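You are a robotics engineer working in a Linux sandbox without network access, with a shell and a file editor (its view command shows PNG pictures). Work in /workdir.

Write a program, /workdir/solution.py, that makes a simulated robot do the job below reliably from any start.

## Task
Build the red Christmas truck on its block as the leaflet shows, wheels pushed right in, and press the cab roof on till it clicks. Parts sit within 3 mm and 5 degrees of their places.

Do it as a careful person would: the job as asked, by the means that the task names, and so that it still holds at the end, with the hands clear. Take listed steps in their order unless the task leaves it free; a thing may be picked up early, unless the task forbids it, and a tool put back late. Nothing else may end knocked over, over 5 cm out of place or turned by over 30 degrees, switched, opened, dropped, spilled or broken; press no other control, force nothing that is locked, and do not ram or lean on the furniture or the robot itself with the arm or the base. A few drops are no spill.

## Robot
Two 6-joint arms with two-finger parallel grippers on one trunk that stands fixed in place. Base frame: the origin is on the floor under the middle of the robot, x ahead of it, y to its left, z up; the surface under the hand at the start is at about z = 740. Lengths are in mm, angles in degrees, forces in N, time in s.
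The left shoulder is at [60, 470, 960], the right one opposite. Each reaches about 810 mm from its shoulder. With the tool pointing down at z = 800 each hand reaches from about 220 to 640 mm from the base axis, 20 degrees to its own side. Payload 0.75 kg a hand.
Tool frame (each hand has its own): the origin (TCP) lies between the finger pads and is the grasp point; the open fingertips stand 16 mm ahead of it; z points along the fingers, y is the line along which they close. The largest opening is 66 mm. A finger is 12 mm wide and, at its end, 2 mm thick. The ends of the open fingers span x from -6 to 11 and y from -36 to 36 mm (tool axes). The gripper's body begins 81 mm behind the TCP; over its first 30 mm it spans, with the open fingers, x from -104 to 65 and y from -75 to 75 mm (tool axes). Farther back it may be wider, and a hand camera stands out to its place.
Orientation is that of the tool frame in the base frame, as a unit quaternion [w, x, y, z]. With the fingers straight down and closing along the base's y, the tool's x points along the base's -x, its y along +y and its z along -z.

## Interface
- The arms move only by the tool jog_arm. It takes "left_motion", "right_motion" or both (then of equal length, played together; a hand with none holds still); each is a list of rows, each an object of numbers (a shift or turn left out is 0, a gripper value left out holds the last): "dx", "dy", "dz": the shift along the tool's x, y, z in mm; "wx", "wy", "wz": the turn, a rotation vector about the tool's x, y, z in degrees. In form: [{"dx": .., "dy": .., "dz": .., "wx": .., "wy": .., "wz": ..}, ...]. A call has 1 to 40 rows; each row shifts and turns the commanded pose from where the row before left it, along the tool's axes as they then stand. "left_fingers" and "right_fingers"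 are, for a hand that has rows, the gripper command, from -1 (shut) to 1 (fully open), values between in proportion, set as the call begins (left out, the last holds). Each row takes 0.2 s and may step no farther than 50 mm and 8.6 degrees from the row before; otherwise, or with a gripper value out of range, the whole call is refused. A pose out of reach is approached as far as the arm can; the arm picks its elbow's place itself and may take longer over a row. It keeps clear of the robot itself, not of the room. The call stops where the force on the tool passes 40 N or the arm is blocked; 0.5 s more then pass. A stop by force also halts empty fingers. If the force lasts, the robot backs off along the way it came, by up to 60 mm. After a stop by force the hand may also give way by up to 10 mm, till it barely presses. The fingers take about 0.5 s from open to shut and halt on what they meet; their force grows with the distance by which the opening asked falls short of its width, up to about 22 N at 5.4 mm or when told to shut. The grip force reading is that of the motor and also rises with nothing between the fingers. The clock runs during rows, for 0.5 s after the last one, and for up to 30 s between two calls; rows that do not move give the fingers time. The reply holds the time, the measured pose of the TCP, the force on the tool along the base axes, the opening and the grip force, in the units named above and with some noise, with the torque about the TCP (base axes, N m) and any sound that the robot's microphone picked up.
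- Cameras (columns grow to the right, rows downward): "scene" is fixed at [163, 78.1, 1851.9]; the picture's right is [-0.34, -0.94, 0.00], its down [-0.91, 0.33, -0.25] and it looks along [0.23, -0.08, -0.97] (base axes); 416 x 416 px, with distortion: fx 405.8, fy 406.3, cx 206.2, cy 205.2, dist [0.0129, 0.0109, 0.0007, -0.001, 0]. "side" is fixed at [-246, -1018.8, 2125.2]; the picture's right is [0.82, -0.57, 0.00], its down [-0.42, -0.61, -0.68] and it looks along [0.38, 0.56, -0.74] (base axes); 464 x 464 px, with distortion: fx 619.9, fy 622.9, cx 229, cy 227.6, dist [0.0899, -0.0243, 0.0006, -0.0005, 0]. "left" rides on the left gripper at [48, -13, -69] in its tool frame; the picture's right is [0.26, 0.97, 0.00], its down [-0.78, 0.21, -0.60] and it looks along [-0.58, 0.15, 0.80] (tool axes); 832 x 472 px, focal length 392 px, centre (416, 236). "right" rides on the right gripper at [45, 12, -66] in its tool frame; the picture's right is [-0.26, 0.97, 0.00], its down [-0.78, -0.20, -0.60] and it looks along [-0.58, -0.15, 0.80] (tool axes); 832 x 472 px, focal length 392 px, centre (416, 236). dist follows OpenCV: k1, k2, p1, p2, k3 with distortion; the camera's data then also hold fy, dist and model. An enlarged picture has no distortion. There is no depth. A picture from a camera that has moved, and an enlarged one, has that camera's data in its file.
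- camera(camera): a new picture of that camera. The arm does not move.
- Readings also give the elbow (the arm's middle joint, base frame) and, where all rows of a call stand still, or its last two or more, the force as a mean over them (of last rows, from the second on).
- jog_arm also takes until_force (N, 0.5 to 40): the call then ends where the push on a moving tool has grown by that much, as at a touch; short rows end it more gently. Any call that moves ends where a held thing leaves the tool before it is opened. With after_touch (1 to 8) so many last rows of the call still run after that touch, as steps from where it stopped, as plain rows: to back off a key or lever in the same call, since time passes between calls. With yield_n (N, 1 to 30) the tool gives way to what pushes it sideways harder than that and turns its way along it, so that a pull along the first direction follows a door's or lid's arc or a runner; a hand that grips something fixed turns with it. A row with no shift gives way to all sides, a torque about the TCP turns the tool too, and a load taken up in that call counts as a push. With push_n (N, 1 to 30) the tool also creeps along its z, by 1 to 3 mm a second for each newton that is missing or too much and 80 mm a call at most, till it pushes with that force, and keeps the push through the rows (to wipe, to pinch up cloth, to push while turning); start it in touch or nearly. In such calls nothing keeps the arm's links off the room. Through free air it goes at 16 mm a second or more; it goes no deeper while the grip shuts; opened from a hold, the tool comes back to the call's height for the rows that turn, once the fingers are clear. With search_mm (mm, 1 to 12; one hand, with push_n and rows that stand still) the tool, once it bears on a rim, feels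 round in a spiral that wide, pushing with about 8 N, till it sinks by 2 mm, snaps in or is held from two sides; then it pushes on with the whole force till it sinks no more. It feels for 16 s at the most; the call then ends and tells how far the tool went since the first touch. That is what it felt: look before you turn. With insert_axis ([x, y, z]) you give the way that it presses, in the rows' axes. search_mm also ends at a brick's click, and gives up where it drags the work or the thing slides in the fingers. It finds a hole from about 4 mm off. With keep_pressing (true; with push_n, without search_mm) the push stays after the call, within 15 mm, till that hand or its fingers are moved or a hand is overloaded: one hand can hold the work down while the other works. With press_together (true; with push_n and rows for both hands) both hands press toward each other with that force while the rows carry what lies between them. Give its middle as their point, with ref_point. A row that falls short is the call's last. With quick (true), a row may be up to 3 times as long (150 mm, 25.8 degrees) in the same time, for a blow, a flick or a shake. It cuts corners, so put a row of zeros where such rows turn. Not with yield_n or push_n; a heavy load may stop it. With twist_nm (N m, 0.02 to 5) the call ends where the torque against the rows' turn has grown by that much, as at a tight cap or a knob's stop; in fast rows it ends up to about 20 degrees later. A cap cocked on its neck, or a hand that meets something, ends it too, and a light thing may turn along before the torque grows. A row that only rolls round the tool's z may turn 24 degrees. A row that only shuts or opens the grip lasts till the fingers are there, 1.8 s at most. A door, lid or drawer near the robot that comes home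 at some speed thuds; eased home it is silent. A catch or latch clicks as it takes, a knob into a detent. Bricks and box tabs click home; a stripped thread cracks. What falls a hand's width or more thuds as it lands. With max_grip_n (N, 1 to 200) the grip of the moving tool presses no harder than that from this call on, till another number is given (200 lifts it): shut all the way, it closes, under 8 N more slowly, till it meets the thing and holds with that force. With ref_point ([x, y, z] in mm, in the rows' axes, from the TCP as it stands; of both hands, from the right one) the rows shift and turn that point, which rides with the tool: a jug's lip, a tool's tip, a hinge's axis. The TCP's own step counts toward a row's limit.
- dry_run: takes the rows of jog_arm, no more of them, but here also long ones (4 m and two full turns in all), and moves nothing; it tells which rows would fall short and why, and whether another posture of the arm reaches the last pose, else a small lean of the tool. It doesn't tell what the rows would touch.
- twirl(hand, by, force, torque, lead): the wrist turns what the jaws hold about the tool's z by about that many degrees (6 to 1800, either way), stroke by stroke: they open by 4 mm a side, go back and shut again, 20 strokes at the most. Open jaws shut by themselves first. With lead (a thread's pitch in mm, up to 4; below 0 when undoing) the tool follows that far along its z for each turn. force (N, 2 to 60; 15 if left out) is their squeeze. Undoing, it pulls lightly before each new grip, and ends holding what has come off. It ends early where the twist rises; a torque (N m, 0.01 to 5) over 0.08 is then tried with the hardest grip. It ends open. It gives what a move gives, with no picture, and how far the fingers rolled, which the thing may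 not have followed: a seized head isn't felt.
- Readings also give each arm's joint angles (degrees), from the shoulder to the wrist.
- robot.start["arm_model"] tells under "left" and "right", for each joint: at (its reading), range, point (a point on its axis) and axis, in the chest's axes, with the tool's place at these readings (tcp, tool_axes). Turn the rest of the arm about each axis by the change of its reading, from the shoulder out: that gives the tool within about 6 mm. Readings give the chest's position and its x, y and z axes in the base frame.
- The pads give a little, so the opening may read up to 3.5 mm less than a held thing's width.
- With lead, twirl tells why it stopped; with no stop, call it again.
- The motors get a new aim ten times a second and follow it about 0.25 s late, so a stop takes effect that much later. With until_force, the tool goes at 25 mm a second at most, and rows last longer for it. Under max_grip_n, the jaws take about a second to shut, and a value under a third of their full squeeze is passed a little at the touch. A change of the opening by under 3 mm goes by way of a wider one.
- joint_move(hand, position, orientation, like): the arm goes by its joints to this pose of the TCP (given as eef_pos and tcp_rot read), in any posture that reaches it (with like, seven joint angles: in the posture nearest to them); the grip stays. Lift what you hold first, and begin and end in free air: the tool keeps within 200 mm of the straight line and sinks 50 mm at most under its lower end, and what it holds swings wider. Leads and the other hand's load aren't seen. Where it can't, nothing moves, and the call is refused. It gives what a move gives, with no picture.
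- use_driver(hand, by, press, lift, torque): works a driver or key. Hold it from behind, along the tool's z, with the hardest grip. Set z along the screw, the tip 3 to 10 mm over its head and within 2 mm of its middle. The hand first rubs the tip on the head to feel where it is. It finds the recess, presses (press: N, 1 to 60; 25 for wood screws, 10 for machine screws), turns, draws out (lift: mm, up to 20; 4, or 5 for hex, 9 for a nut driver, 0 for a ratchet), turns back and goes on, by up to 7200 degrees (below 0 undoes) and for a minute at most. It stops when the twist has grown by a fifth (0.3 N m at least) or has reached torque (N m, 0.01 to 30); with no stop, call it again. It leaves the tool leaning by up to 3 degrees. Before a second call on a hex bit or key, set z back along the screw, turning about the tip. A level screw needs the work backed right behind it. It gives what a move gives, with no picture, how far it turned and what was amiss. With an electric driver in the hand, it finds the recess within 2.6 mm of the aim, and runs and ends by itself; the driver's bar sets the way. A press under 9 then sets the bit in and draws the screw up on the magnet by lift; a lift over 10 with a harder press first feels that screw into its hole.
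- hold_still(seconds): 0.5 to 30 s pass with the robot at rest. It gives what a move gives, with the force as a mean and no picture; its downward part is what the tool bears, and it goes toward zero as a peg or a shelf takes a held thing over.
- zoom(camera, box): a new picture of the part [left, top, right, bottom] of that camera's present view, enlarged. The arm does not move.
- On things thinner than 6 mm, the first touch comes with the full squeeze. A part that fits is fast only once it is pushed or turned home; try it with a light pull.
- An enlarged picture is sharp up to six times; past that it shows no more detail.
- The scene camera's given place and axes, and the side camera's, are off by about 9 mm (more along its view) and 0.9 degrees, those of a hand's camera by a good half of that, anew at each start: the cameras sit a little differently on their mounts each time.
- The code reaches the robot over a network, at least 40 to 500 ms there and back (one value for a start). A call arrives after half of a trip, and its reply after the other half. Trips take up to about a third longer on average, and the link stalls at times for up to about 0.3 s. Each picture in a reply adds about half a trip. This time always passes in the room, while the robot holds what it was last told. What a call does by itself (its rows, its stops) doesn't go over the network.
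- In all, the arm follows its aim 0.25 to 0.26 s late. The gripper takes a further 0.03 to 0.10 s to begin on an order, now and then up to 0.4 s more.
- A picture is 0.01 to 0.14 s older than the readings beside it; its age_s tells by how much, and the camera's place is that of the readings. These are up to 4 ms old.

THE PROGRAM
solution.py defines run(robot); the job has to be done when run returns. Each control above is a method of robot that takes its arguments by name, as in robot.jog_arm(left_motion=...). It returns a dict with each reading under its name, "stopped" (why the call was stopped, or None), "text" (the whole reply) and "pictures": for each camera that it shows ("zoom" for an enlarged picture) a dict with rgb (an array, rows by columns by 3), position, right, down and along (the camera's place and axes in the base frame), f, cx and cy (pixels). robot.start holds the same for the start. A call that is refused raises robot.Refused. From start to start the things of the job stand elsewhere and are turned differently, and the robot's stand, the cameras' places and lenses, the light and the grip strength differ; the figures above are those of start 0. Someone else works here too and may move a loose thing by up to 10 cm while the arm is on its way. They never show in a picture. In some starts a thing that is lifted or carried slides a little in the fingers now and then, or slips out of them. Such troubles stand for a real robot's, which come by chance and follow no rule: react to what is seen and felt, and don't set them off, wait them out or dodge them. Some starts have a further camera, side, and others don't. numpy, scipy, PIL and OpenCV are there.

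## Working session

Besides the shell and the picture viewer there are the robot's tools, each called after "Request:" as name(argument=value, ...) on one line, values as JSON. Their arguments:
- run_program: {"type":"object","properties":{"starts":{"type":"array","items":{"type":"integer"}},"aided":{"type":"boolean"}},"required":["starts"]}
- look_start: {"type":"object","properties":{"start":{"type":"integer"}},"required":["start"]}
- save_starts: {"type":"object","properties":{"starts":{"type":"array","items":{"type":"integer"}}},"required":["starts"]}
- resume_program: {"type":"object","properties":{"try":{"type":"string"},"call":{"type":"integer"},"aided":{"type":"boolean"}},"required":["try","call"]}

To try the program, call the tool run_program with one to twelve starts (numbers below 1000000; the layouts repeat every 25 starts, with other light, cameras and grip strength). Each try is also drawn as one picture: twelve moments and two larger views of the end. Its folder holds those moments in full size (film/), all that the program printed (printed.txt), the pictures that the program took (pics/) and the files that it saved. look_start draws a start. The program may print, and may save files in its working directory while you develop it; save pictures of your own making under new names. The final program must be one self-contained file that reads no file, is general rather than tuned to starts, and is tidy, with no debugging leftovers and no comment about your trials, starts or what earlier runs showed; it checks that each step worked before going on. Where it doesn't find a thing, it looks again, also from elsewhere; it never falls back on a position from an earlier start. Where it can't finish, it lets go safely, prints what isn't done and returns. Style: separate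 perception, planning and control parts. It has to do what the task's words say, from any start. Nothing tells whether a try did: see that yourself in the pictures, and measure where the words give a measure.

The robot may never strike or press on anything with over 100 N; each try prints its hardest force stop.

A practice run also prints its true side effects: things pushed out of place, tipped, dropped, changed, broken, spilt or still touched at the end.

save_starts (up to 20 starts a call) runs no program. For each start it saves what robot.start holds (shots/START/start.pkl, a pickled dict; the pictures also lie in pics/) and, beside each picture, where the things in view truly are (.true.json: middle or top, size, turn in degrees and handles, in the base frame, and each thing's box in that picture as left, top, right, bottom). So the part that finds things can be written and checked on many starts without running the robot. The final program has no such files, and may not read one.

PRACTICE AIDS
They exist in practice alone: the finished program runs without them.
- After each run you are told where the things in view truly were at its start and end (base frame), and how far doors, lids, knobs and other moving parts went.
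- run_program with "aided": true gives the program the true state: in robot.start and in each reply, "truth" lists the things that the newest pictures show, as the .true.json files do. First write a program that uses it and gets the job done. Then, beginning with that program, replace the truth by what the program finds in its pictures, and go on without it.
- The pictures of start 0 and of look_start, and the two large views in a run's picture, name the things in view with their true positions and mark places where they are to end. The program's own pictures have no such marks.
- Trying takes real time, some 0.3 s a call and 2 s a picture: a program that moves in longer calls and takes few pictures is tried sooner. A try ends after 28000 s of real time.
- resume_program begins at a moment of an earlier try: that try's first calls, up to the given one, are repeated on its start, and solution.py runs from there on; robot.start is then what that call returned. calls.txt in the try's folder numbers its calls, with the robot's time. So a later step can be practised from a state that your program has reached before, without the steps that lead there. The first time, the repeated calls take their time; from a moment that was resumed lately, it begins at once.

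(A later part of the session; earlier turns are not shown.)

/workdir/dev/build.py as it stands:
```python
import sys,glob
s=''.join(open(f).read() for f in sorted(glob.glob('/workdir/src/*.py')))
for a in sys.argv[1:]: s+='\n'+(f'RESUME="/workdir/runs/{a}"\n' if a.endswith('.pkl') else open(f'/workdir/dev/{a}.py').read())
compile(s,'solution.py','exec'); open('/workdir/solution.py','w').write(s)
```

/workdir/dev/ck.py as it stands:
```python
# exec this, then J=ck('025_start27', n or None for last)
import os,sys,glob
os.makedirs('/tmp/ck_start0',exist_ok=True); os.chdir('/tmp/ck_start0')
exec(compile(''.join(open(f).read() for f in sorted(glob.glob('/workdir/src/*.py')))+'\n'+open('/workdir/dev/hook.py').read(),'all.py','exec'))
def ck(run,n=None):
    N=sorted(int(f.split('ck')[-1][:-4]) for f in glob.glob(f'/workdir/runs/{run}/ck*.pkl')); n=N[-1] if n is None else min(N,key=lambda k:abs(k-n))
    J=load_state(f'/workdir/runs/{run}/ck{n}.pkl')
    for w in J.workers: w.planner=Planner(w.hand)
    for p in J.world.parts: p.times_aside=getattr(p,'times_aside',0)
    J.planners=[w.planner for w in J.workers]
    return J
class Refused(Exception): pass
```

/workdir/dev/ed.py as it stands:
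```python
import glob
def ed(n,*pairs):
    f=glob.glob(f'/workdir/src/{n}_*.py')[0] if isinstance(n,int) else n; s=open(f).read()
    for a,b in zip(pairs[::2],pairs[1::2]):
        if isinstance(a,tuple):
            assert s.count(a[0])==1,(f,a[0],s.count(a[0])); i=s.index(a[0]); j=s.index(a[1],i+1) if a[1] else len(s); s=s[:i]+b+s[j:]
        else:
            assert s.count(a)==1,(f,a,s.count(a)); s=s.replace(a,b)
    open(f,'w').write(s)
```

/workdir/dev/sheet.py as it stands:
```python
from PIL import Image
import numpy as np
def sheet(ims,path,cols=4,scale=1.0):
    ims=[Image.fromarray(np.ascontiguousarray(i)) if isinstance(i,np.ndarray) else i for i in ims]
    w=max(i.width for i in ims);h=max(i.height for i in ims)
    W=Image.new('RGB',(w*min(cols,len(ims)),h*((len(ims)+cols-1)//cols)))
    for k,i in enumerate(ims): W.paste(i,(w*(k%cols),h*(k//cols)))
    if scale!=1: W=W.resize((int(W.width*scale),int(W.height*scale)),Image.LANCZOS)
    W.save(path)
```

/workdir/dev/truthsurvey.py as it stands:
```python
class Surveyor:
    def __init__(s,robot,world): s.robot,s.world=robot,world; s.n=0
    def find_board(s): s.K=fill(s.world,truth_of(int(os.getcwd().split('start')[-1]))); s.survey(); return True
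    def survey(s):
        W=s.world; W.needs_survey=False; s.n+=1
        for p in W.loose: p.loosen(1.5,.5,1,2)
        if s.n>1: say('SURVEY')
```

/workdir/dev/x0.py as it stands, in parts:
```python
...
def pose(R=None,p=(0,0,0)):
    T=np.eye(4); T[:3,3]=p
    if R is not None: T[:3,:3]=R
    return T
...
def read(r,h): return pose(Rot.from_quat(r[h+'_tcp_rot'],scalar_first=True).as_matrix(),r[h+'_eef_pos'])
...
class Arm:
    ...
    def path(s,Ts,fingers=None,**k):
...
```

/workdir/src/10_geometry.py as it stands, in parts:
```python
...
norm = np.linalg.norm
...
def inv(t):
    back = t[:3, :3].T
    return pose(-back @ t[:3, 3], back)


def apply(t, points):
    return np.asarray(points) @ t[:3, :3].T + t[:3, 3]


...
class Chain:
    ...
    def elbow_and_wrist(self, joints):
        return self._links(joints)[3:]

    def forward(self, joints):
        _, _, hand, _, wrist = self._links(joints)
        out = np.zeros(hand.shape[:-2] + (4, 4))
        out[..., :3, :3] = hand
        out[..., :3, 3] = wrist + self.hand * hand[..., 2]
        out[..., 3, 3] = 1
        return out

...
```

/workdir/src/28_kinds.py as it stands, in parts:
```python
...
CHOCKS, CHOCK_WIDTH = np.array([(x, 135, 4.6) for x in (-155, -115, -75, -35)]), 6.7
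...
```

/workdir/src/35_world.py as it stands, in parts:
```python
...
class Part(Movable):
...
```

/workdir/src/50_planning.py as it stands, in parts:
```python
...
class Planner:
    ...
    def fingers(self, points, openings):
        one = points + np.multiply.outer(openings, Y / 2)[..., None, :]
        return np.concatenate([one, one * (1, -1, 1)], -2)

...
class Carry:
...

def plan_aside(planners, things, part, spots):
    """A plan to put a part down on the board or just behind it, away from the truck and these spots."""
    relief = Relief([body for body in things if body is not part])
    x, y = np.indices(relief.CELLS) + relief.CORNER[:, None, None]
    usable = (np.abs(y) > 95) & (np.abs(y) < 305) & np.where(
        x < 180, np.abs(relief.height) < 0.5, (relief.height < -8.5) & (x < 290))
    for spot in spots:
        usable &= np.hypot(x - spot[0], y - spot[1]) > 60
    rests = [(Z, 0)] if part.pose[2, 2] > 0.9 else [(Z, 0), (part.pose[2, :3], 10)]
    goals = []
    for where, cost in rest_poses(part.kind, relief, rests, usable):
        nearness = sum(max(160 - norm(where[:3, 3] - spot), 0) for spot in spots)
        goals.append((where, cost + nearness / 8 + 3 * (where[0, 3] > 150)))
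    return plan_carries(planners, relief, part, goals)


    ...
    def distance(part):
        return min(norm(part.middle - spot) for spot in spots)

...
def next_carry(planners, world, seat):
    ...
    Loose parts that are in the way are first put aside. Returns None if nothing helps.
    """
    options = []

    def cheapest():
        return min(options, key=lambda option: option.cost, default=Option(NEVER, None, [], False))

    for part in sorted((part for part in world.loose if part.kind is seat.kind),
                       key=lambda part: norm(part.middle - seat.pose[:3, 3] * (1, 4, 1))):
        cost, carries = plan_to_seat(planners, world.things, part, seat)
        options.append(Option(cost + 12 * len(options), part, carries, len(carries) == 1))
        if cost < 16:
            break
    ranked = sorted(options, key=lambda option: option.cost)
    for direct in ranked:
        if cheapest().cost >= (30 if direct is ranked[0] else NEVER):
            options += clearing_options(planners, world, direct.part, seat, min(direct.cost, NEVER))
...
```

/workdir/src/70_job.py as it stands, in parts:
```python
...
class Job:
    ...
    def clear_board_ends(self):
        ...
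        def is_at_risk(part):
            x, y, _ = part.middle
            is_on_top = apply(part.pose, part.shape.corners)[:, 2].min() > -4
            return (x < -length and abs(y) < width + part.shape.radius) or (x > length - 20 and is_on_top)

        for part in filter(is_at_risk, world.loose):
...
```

```bash
cd /workdir; for s in 21 23; do echo "#### $s"; grep -E "MISHAP|NUDGE|SURVEY|TEXT|False|CRASH" runs/041_start$s/log.txt | head -21 | sed 's/lost \[\] //; s/lacks \[\]//' | cut -c1-135; done
```

```text
#### 21
  11.9 SURVEY L1 13s base[0 4 2.] 
  11.9 SURVEY L4 1s new [] 
  55.1 NUDGE wheel [-136. -125. 20.] up[-0.9 -0. 0.3] 0.80 right [-146.5 -112.6 9.8] [ 36.1 -36.1 0. ]
  59.8  L7 nudge b0.76 t0.4 c0.57/0.4 False 0.00/3.2 [-0. 0. 0. 0. -0. -0.]
  63.0  L8 nudge b0.75 t0.2 c0.27/1.1 False 0.00/3.3 [-0. 0. 0. 0. -0. -0.]
  75.1 SURVEY L9 2s new ['wheel? [-135. -101. 18.] up[0. 1. 0.] 0.79'] 
  75.1 NUDGE roof [-144. -251. 7.] up[-0.1 -0. 1. ] 0.00 right [-187.4 -275.6 5.8] [44.2 25.5 0. ]
 114.7 SURVEY L12 2s new ['roof [-103. -225. 7.] up[-0. 0. 1.] 0.87'] 
 138.7 NUDGE bed side [ 75. 130. 17.] up[-0. -0. 1.] 0.85 left [139.1 130.1 11. ] [-31. 0. 0.]
 171.8 SURVEY L17 2s new ['bed side [ 72. 129. 17.] up[ 0. -0. 1.] 0.86'] 
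 207.6 NUDGE stake rail [ 145. -317. 13.] up[ 0. -0. 1.] 0.74 right [ 199.8 -317. 2.8] [-51. 0. 0.]
 224.4  L26 nudge b0.78 t0.6 c0.00/0.9 False 0.00/2.8 [ 0. 0. 0. 0. 0. -0.]
 227.6  L27 nudge b0.76 t0.4 c0.00/0.9 False 0.00/3.0 [ 0. 0. 0. 0. 0. -0.]
 252.3 SURVEY L28 2s new ['stake rail? [ 143. -307. 5.] up[0. 1. 0.] 0.64'] 
 252.3 NUDGE tree [-26. 180. 51.] up[0. 0. 1.] 0.00 left [ -0.7 179.6 12.9] [-31. 0. 0.]
 290.9 SURVEY L31 2s new ['tree? [-106. 182. 16.] up[-0.2 -1. -0.1] 0.62'] 
 290.9 NUDGE hood [-135. 280. 19.] up[0. 0. 1.] 0.00 left [-181.5 279.5 11.6] [51. 0. 0.]
 339.3 SURVEY L34 2s new ['hood [-93. 267. 19.] up[-0. -0. 1.] 0.77'] 
 339.3 NUDGE cab [ -5. -252. 40.] up[-0. -0. 1.] 0.00 right [ 13.9 -284.4 11.9] [-15.5 26.8 0. ]
 374.6 SURVEY L37 2s new ['cab [ -20. -237. 40.] up[-0. -0. 1.] 0.80'] 
 393.2 NUDGE wheel [-135. -101. 18.] up[-0. 1. 0.] 0.81 right [-163.6 -100.5 11.4] [51. 0. 0.]
#### 23
  12.7 SURVEY L1 9s base[ 0 -5 2.] 
  12.7 SURVEY L4 1s new [] 
  51.2 NUDGE wheel [ 15. -89. 22.] up[ 0. -0. 1.] 0.72 right [ 25.6 -48.2 11.4] [-15.3 -57. 0. ]
  55.4  L7 nudge b0.82 t0.2 c0.78/0.4 False 0.00/1.5 [-0. -0. 0. -0. -0. -0.]
  59.2  L8 nudge b0.81 t0.2 c0.77/0.4 False 0.00/1.7 [-0. -0. 0. -0. -0. -0.]
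  71.7 SURVEY L9 2s new ['wheel [ 14. -89. 23.] up[0. 0. 1.] 0.76'] 
  71.7 NUDGE roof [-167. -224. 6.] up[ 0. -0.1 1. ] 0.00 right [-208.4 -235.4 3.2] [57. 15.3 0. ]
 119.8 SURVEY L12 2s new ['roof [-116. -213. 6.] up[0. 0. 1.] 0.84'] 
 143.8 NUDGE bed side [ 61. 132. 17.] up[-0. 0. 1.] 0.79 left [101.1 131.1 10.9] [-31. 0. 0.]
 174.8 SURVEY L17 2s new ['bed side [ 41. 132. 17.] up[-0. 0. 1.] 0.81'] 
 212.5 NUDGE stake rail [100. 195. 26.] up[ 0. -0. 1.] 0.69 left [149.1 207.9 20.6] [-49.3 -13.2 0. ]
 257.7 SURVEY L28 1s new ['stake rail? [100. 195. 26.] up[-0. -0. 1.] 0.84'] 
 257.7 NUDGE tree [197. 271. 42.] up[-0. -0. 1.] 0.00 left [203.3 294.8 3.6] [-13.2 -49.3 0. ]
 300.0 SURVEY L31 1s new ['tree? [203. 161. 8.] up[-0.6 -0.8 -0.1] 0.64'] 
 300.0 NUDGE hood [-141. 244. 18.] up[ 0. -0. 1.] 0.00 left [-184. 287.7 11.1] [ 36.1 -36.1 0. ]
 347.2 SURVEY L34 2s new ['hood [-115. 224. 19.] up[ 0. -0. 1.] 0.80'] 
 347.2 NUDGE cab [ -21. -269. 39.] up[-0. 0. 1.] 0.79 right [ -35.5 -324.5 10.8] [15.3 57. 0. ]
 394.7 SURVEY L37 2s new ['cab [ 1. -247. 40.] up[-0. 0. 1.] 0.79'] 
 394.7 NUDGE wheel [-55. 125. 21.] up[-0. 0. -1.] 0.00 left [-66.1 104.9 10.1] [25.5 44.2 0. ]
 443.5 SURVEY L40 2s new ['wheel? [-66. 168. 21.] up[-0. 1. 0.2] 0.69'] 
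 460.7 NUDGE stake rail [ 100. -195. 26.] up[0. 0. 1.] 0.64 right [ 111.7 -206.3 20.6] [-36.1 36.1 0. ]
```

```bash
cd /workdir; grep -n -B9 -A4 "DRAG" runs/041_start199/log.txt | head -30 | cut -c1-150; ls runs/041_start199/film runs/041_start126/film | tr '\n' ' '; python - <<'EOF'
import sys,glob
sys.path.insert(0,'dev')
from sheet import sheet
from PIL import Image
ims=[Image.open(glob.glob(f'runs/{d}/L{n:03}_*')[0]) for d,n in (('041_start199',20),('041_start199',21),('041_start199',22),('041_start199',23),('041_start199',24),('041_start126',10))]
sheet(ims,'/tmp/a.png',2,0.8)
EOF
grep -h -A3 "DRAG \[-" runs/0{3*,40}_*/log.txt | grep -o "lost \[.*wheel.*" | cut -c1-200
```

```text
39- 182.6  L20 view b0.80 t0.4 c0.79/0.4 True 0.81/1.7 [-0.1 -0.6 -0.3 0.9 -0.8 -0.5]
40- 182.6  misfit check front right wheel [0.6 0.2 1.1]
41- 182.6 CK 95
42- 194.0  L21 hold_board b0.75 t0.4 c0.00/0.4 
43- 196.1  L22 hold_board b0.76 t0.3 c0.00/0.4 
44- 203.0  grip 6.9 [-0.3 0.4 -0.5]
45- 208.8  L23 hold_board b0.70 t0.4 c0.75/0.4 
46- 210.9  L24 hold_board b0.69 t0.2 c0.71/0.5 
47- 218.1  grip 6.9 [0.1 0.4 0.4]
48: 224.3 DRAG [-48.5 -0. -0. ] (array([-48. , -0.4, 0.4]), array([-0.3, -0.1, 0.3]), 6.9) (array([-46.8, -0.3, 0.5]), array([ 0.1, -0.1, 0.1]), 6.9)
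49- 224.3 BENCH [47.4 0.3 -0. ] [0. 0. 0.] [47.5 0.3 0. ]
50- 228.8  TEXT ['heard: thud']
51- 244.5 BENCH [-0.4 -0.4 0. ] [ 0. 0. -0.2] [47.1 -0.2 0. ]
52- 244.5 SURVEY L25 7s lost ['wheel [-140. 117. 23.] up[ 1. -0. 0.] 0.64'] new [] lacks ['wheel']
runs/041_start126/film: 00_0s.png 01_12s.png 02_40s.png 03_64s.png 04_79s.png 05_94s.png 06_114s.png 07_132s.png 08_163s.png 09_193s.png 10_221s.png 11_257s.png  runs/041_start199/film: 00_0s.png 01_48s.png 02_89s.png 03_127s.png 04_183s.png 05_262s.png 06_326s.png 07_476s.png 08_631s.png 09_792s.png 10_931s.png 11_1033s.png lost ['wheel [-144. 116. 23.] up[-0. 0. 1.] 0.77', 'stake rail? [251. 315. 2.] up[ 0. 1. -0.1] 0.73'] new ['wheel [-162. 111. 23.] up[-0. -0. 1.] 0.74', 'stake rail? [237. 319. -3.] up[0. 1. 0.] 0.70'
lost ['wheel [-170. -179. 22.] up[ 0. -0. 1.] 0.00', 'stake rail? [ 169. -302. 13.] up[ 0. 0. -1.] 0.69'] new ['wheel? [-135. -198. 18.] up[-0. 1. 0.] 0.80', 'stake rail? [ 254. -301. 13.] up[-0. 0. 1
lost ['wheel [-141. 124. 23.] up[-0. 0. 1.] 0.00'] new ['wheel? [-122. 183. 7.] up[-0.3 -0.7 0.7] 0.78'] lacks []
```

View /tmp/a.png

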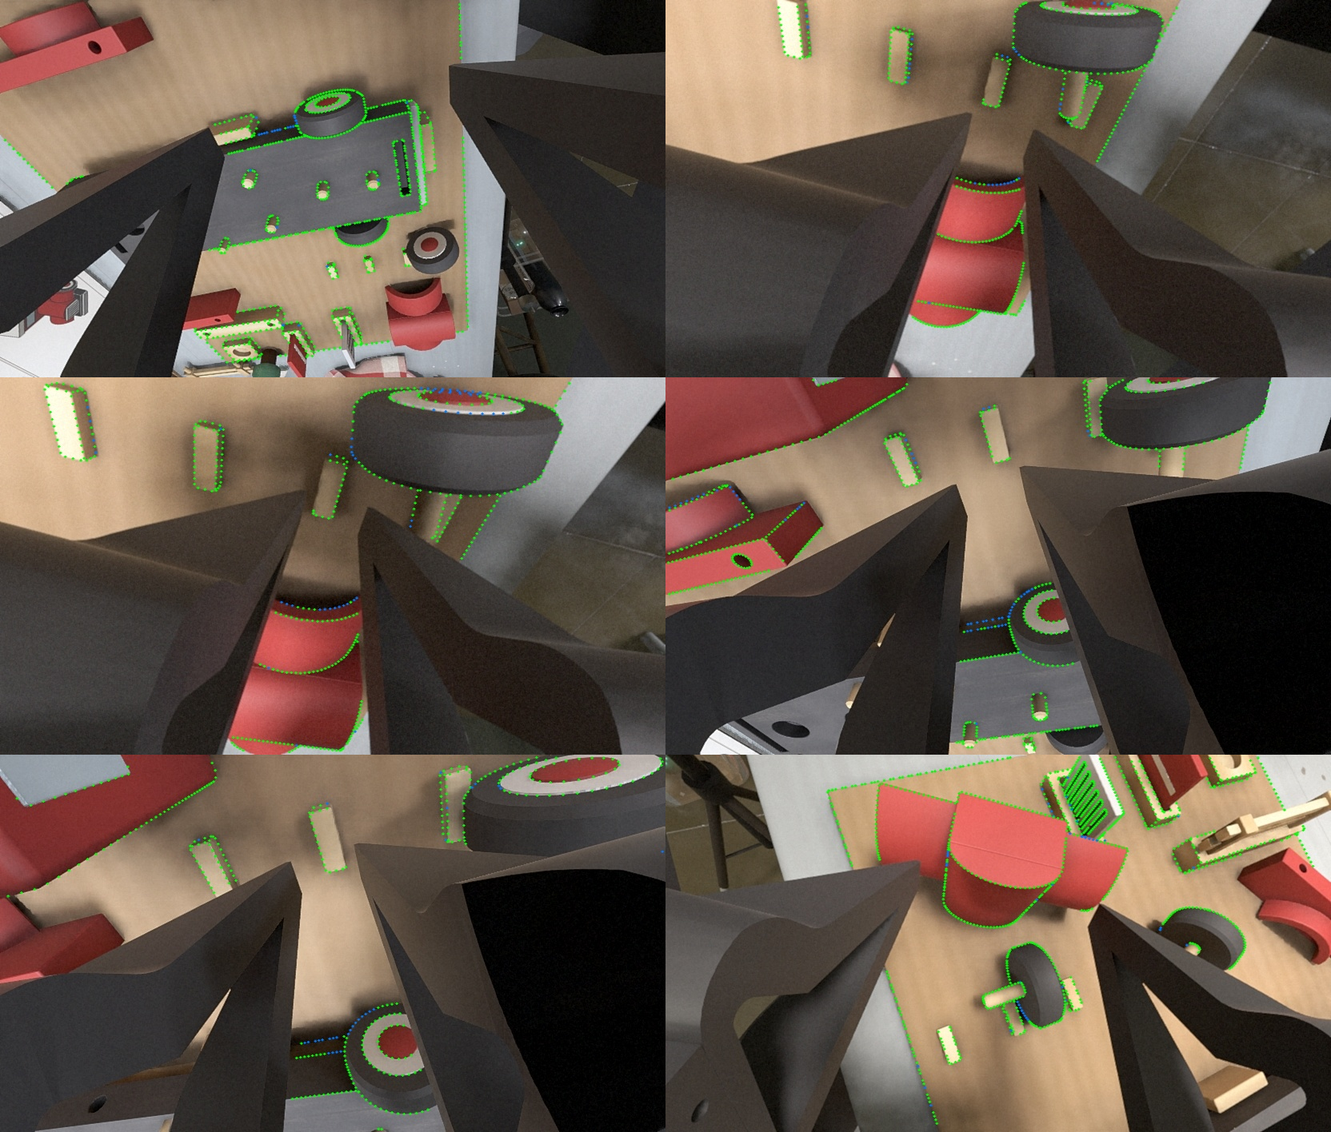

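```bash
cd /workdir; cat > /tmp/e4.py <<'EOF'
exec(open('/workdir/dev/ed.py').read())
ed('/workdir/src/50_planning.py','''def plan_aside(planners''','''def may_roll_off(part):
    """Whether this is a wheel near the board's front edge that no chocks hold."""
    x, y, _ = apply(part.pose, -7 * Y)
    return part.kind is WHEEL and x < -100 and norm((x, abs(y)) - CHOCKS[:2, :2].mean(0)) > 6


def plan_aside(planners''','''        goals.append((where, cost + nearness / 8 + 3 * (where[0, 3] > 150)))
''','''        is_unsafe = may_roll_off(Part(part.kind, where))
        goals.append((where, cost + nearness / 8 + 3 * (where[0, 3] > 150) + 20 * is_unsafe))
''','''key=lambda part: norm(part.middle - seat.pose[:3, 3] * (1, 4, 1))):''','''key=lambda part: norm(part.middle - seat.pose[:3, 3] * (1, 4, 1)) - 90 * may_roll_off(part)):''')
ed('/workdir/src/70_job.py','''            return (x < -length and abs(y) < width + part.shape.radius) or (x > length - 20 and is_on_top)
''','''            is_in_front = x < -length and abs(y) < width + part.shape.radius
            return is_in_front or (x > length - 20 and is_on_top) or may_roll_off(part)
''')
EOF
python /tmp/e4.py; cat dev/many3.sh; tail -12 dev/fake2.py | cut -c1-220; python dev/build.py; (bash dev/many3.sh 0 24 > out/many3.txt 2>&1 &); cat > /tmp/t4.py <<'EOF'
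exec(open('/workdir/dev/ck.py').read())
J=ck('041_start126',60); w=J.world; h=w.hands[0]; q=np.array([-23.6,36.8,103.8,-53.7,54.3,134.5]); T=h.model.forward(q)
B=inv(w.platform.pose)
print('tool',T[:3,3],T[:3,2],'base',apply(B,T[:3,3]),'wrist',[apply(B,p) for p in h.model.elbow_and_wrist(q)])
P=apply(T,J.planners[0].body_cloud); print('to platform',w.platform.shape.distance(apply(B,P)).min(), 'lowest',P[P[:,2].argmin()])
F=apply(T,J.planners[0].fingers(J.planners[0].finger_cloud,61))
for p in w.parts: 
    d=p.shape.distance(apply(inv(p.pose),np.vstack([P,F]))).min()
    if d<30: print(p.name,p.middle,d)
EOF
python /tmp/t4.py; python - <<'EOF'
import sys
sys.path.insert(0,'/workdir/dev')
from sheet import sheet
from PIL import Image
sheet([Image.open('/workdir/runs/041_start126/film/'+f) for f in ('04_79s.png','05_94s.png')],'/tmp/a.png',2,1.6)
EOF
```

```text
# many.sh FROM TO : random layouts, two at a time; prints only the odd ones
seq $1 $2 | xargs -P2 -I{} sh -c 'timeout 300 python /workdir/dev/fake3.py {} 2>&1 | tail -3' > /workdir/out/fake3.txt
grep -c . /workdir/out/fake3.txt; grep -v "\[\] \['The truck is built.'\]" /workdir/out/fake3.txt | cut -c1-170
    return True
Arm._give=lambda *a:np.zeros(6)
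Arm.push=lambda *a:0
Eyes.look=look
_p=Worker.pick
def pick(s,p,c): G['w']=c.width; _p(s,p,c); G['w']=40
Worker.pick=pick
t0=_t.time(); import io,contextlib; o=io.StringIO()
with contextlib.redirect_stdout(o): run(R())
L=open('log.txt').read(); hard=[(m[0],m[1]) for m in re.findall(r'== (.*?) [0-9.]+s .*? cost (\d+)',L) if int(m[1])>44]
print(SEED,f'{_t.time()-t0:.0f}s',L.count(' == '),hard,list(dict.fromkeys(o.getvalue().splitlines())),flush=True)
if 'is built' in o.getvalue() and 'At the' not in o.getvalue(): os.system('rm ck*.pkl')
tool [-82.2 251.3  71.4] [-0.3 -0.6 -0.8] base [341.1 203.4 808.4] wrist [array([ 234. ,  392.8, 1193.7]), array([406.5, 315.1, 960.7])]
to platform 108.16867445082028 lowest [-43.3 331.8  81.9]
grille [-25.3 245.2  24.2] 23.152855758110356
hood [-104.5  254.4   34.4] -15.026891121687584
```

View /tmp/a.png

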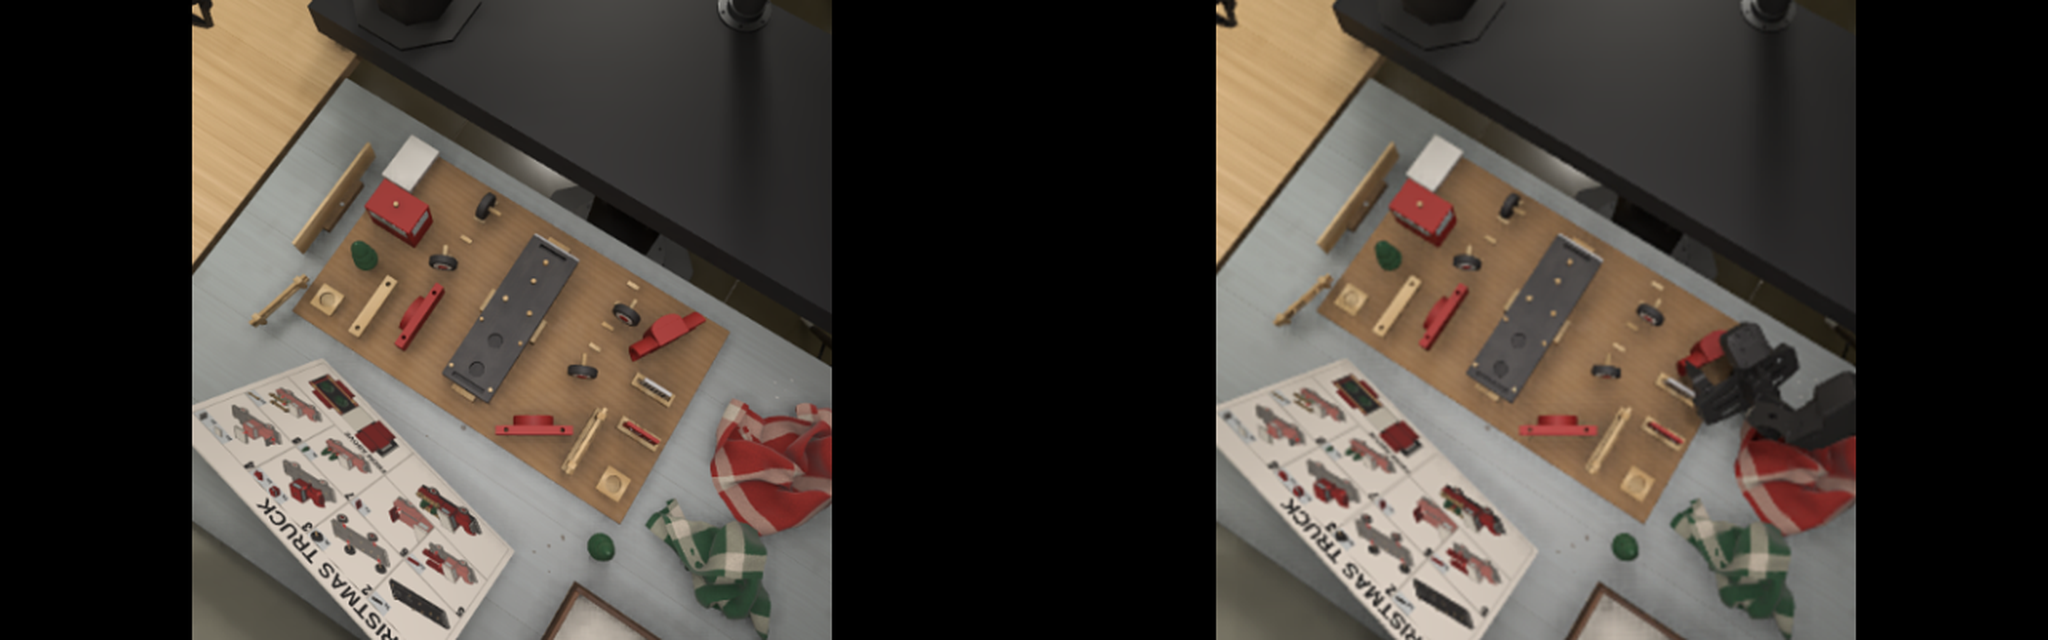

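```bash
cd /workdir; sed -n '/^def pushes/,$p' src/50_planning.py; awk 'length>120{print FILENAME": "FNR": "length}' src/*.py; python -m pyflakes solution.py 2>&1 | head; head -32 solution.py; grep -n "open(\|/workdir\|start [0-9]" solution.py; sleep 200; cat out/fake3.txt | cut -c1-110
```

```text
def pushes(relief, part):
    """Level pushes that would bring a part more into the open.

    Each is a cost, the spot where the fingertips begin, their way, how far they push and their run-up.
    """
    points = apply(part.pose, cloud(part.shape, 4))
    floor, open_spot = points[:, 2].min(), (-30, np.copysign(190, part.middle[1]), 0)

    def overlap(shift, margin=0):
        moved = points + shift
        return np.clip(relief.layers[margin][relief.cells(moved)] / relief.FINE - moved[:, 2] - 1, 0, 40).mean()

    for way, length in itertools.product(rot(np.outer(range(0, 360, 15), Z)) @ X, (25, 45)):
        end = part.middle + length * way
        if np.any((np.abs(end[:2]) > (150, 280)) & (end[:2] * way[:2] > 1)):
            continue
        gain = norm(part.middle - open_spot) - norm(end - open_spot)
        along, aside = ((points - part.middle) @ axis for axis in (way, np.cross(Z, way)))
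        in_line = np.abs(aside) < 6
        back, top = along[in_line].min(), points[in_line, 2].max()
        rubbing = max(overlap(share * length * way) for share in (0.25, 0.5, 0.75, 1)) - overlap(0)
        best_height = floor + min(0.45 * (top - floor), 12)
        cost = 25 * max(rubbing, 0) + 2 * overlap(length * way, -1) - gain / 5
        for run_up in (6, 14):
            track = part.middle + np.outer(np.arange(back - run_up, back + length), way)
            height = max(best_height, relief.under(track).max() + 2.7)
            if height < top - 2:
                yield cost + run_up / 10 + height - best_height, np.r_[track[0, :2], height], way, length, run_up


def nudges(planners, world, part, seat):
    """Ways to push a part that can't be gripped where it lies, each with the cost of going on from there."""
    others = [body for body in world.things if body is not part]
    before, after, tried = Relief(world.things), Relief(others), []
    for cost, target, way, length, run_up in sorted(pushes(after, part), key=lambda push: push[0])[:48]:
        for planner in sorted(planners, key=lambda planner: norm(planner.hand.model.shoulder - target)):
            if len(tried) > 4 or any(way @ other > 0.99 for other in tried):
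                break
            start = planner.raking(before, after, target, (run_up + length) * way)
            if start is not None:
                tried.append(way)
                pushed = Part(part.kind, pose(length * way) @ part.pose)
                onward = [plan_to_seat(planners, [*others, pushed], wanted, seat)[0]
                          for wanted in (pushed, *world.loose) if wanted is not part and wanted.kind is seat.kind]
                repeats = sum(gap(start, failed)[0] < 12 for failed in planner.failed_picks)
                yield Nudge(cost + min([80, *onward]) / 2 + 20 * repeats, part, planner.hand, start,
                            (run_up + length) * way)
python3.13: No module named pyflakes
"""Builds the wooden Christmas truck with two arms.

The file has these parts, in this order: geometry, shapes of the kit, perception, planning,
control, and the job itself. Lengths are in mm and angles in degrees. A pose is a 4 x 4 matrix,
a twist is a shift followed by a rotation vector.
"""
import os

for _name in ("OMP_NUM_THREADS", "OPENBLAS_NUM_THREADS"):
    os.environ.setdefault(_name, "1")

import itertools
import re
from collections import namedtuple

import cv2
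import numpy as np
from scipy.spatial import ConvexHull
from scipy.spatial.transform import Rotation

cv2.setNumThreads(1)

# ======================================================================================
# Geometry
# ======================================================================================

RAD = np.pi / 180
X, Y, Z = np.eye(3)
norm = np.linalg.norm


def unit(v):
1 36s 17 [] ['The truck is built.']
0 42s 20 [] ['The truck is built.']
2 48s 20 [('front tree', '46')] ['The truck is built.']
3 48s 20 [('right stake rail', '32')] ['The truck is built.']
4 40s 17 [('front tree', '39')] ['The truck is built.']
5 35s 16 [] ['The truck is built.']
6 45s 18 [('right stake rail', '35')] ['The truck is built.']
7 44s 18 [('right stake rail', '35')] ['The truck is built.']
9 42s 16 [] ['The truck is built.']
8 44s 18 [] ['The truck is built.']
10 40s 16 [] ['The truck is built.']
11 45s 18 [] ['The truck is built.']
```

```bash
cd /workdir && cat out/fake3.txt | tail -40; pgrep -fa python | head; free -m; python -c "import ast;ast.parse(open('solution.py').read())"; wc solution.py; grep -n "truth\|hook" solution.py | head
```

```text
1 36s 17 [] ['The truck is built.']
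0 42s 20 [] ['The truck is built.']
2 48s 20 [('front tree', '46')] ['The truck is built.']
3 48s 20 [('right stake rail', '32')] ['The truck is built.']
4 40s 17 [('front tree', '39')] ['The truck is built.']
5 35s 16 [] ['The truck is built.']
6 45s 18 [('right stake rail', '35')] ['The truck is built.']
7 44s 18 [('right stake rail', '35')] ['The truck is built.']
9 42s 16 [] ['The truck is built.']
8 44s 18 [] ['The truck is built.']
10 40s 16 [] ['The truck is built.']
11 45s 18 [] ['The truck is built.']
12 36s 16 [] ['The truck is built.']
13 37s 16 [] ['The truck is built.']
14 46s 20 [('right stake rail', '35')] ['The truck is built.']
15 40s 17 [('right bed side', '40')] ['The truck is built.']
17 42s 17 [] ['The truck is built.']
16 46s 18 [('rear left wheel', '52')] ['The truck is built.']
4277 xargs -P2 -I{} sh -c timeout 300 python /workdir/dev/fake3.py {} 2>&1 | tail -3
4405 sh -c timeout 300 python /workdir/dev/fake3.py 18 2>&1 | tail -3
4406 timeout 300 python /workdir/dev/fake3.py 18
4410 sh -c timeout 300 python /workdir/dev/fake3.py 19 2>&1 | tail -3
4411 timeout 300 python /workdir/dev/fake3.py 19
               total        used        free      shared  buff/cache   available
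Mem:            3984         614        3049          13         580        3370
Swap:              0           0           0
  3198  17941 154273 solution.py
```

```bash
cd /workdir && pkill -f many3.sh; pkill xargs; pkill -f fake3.py; mkdir -p bak/042 && cp -r src solution.py bak/042/
```

```text
(no output)
```

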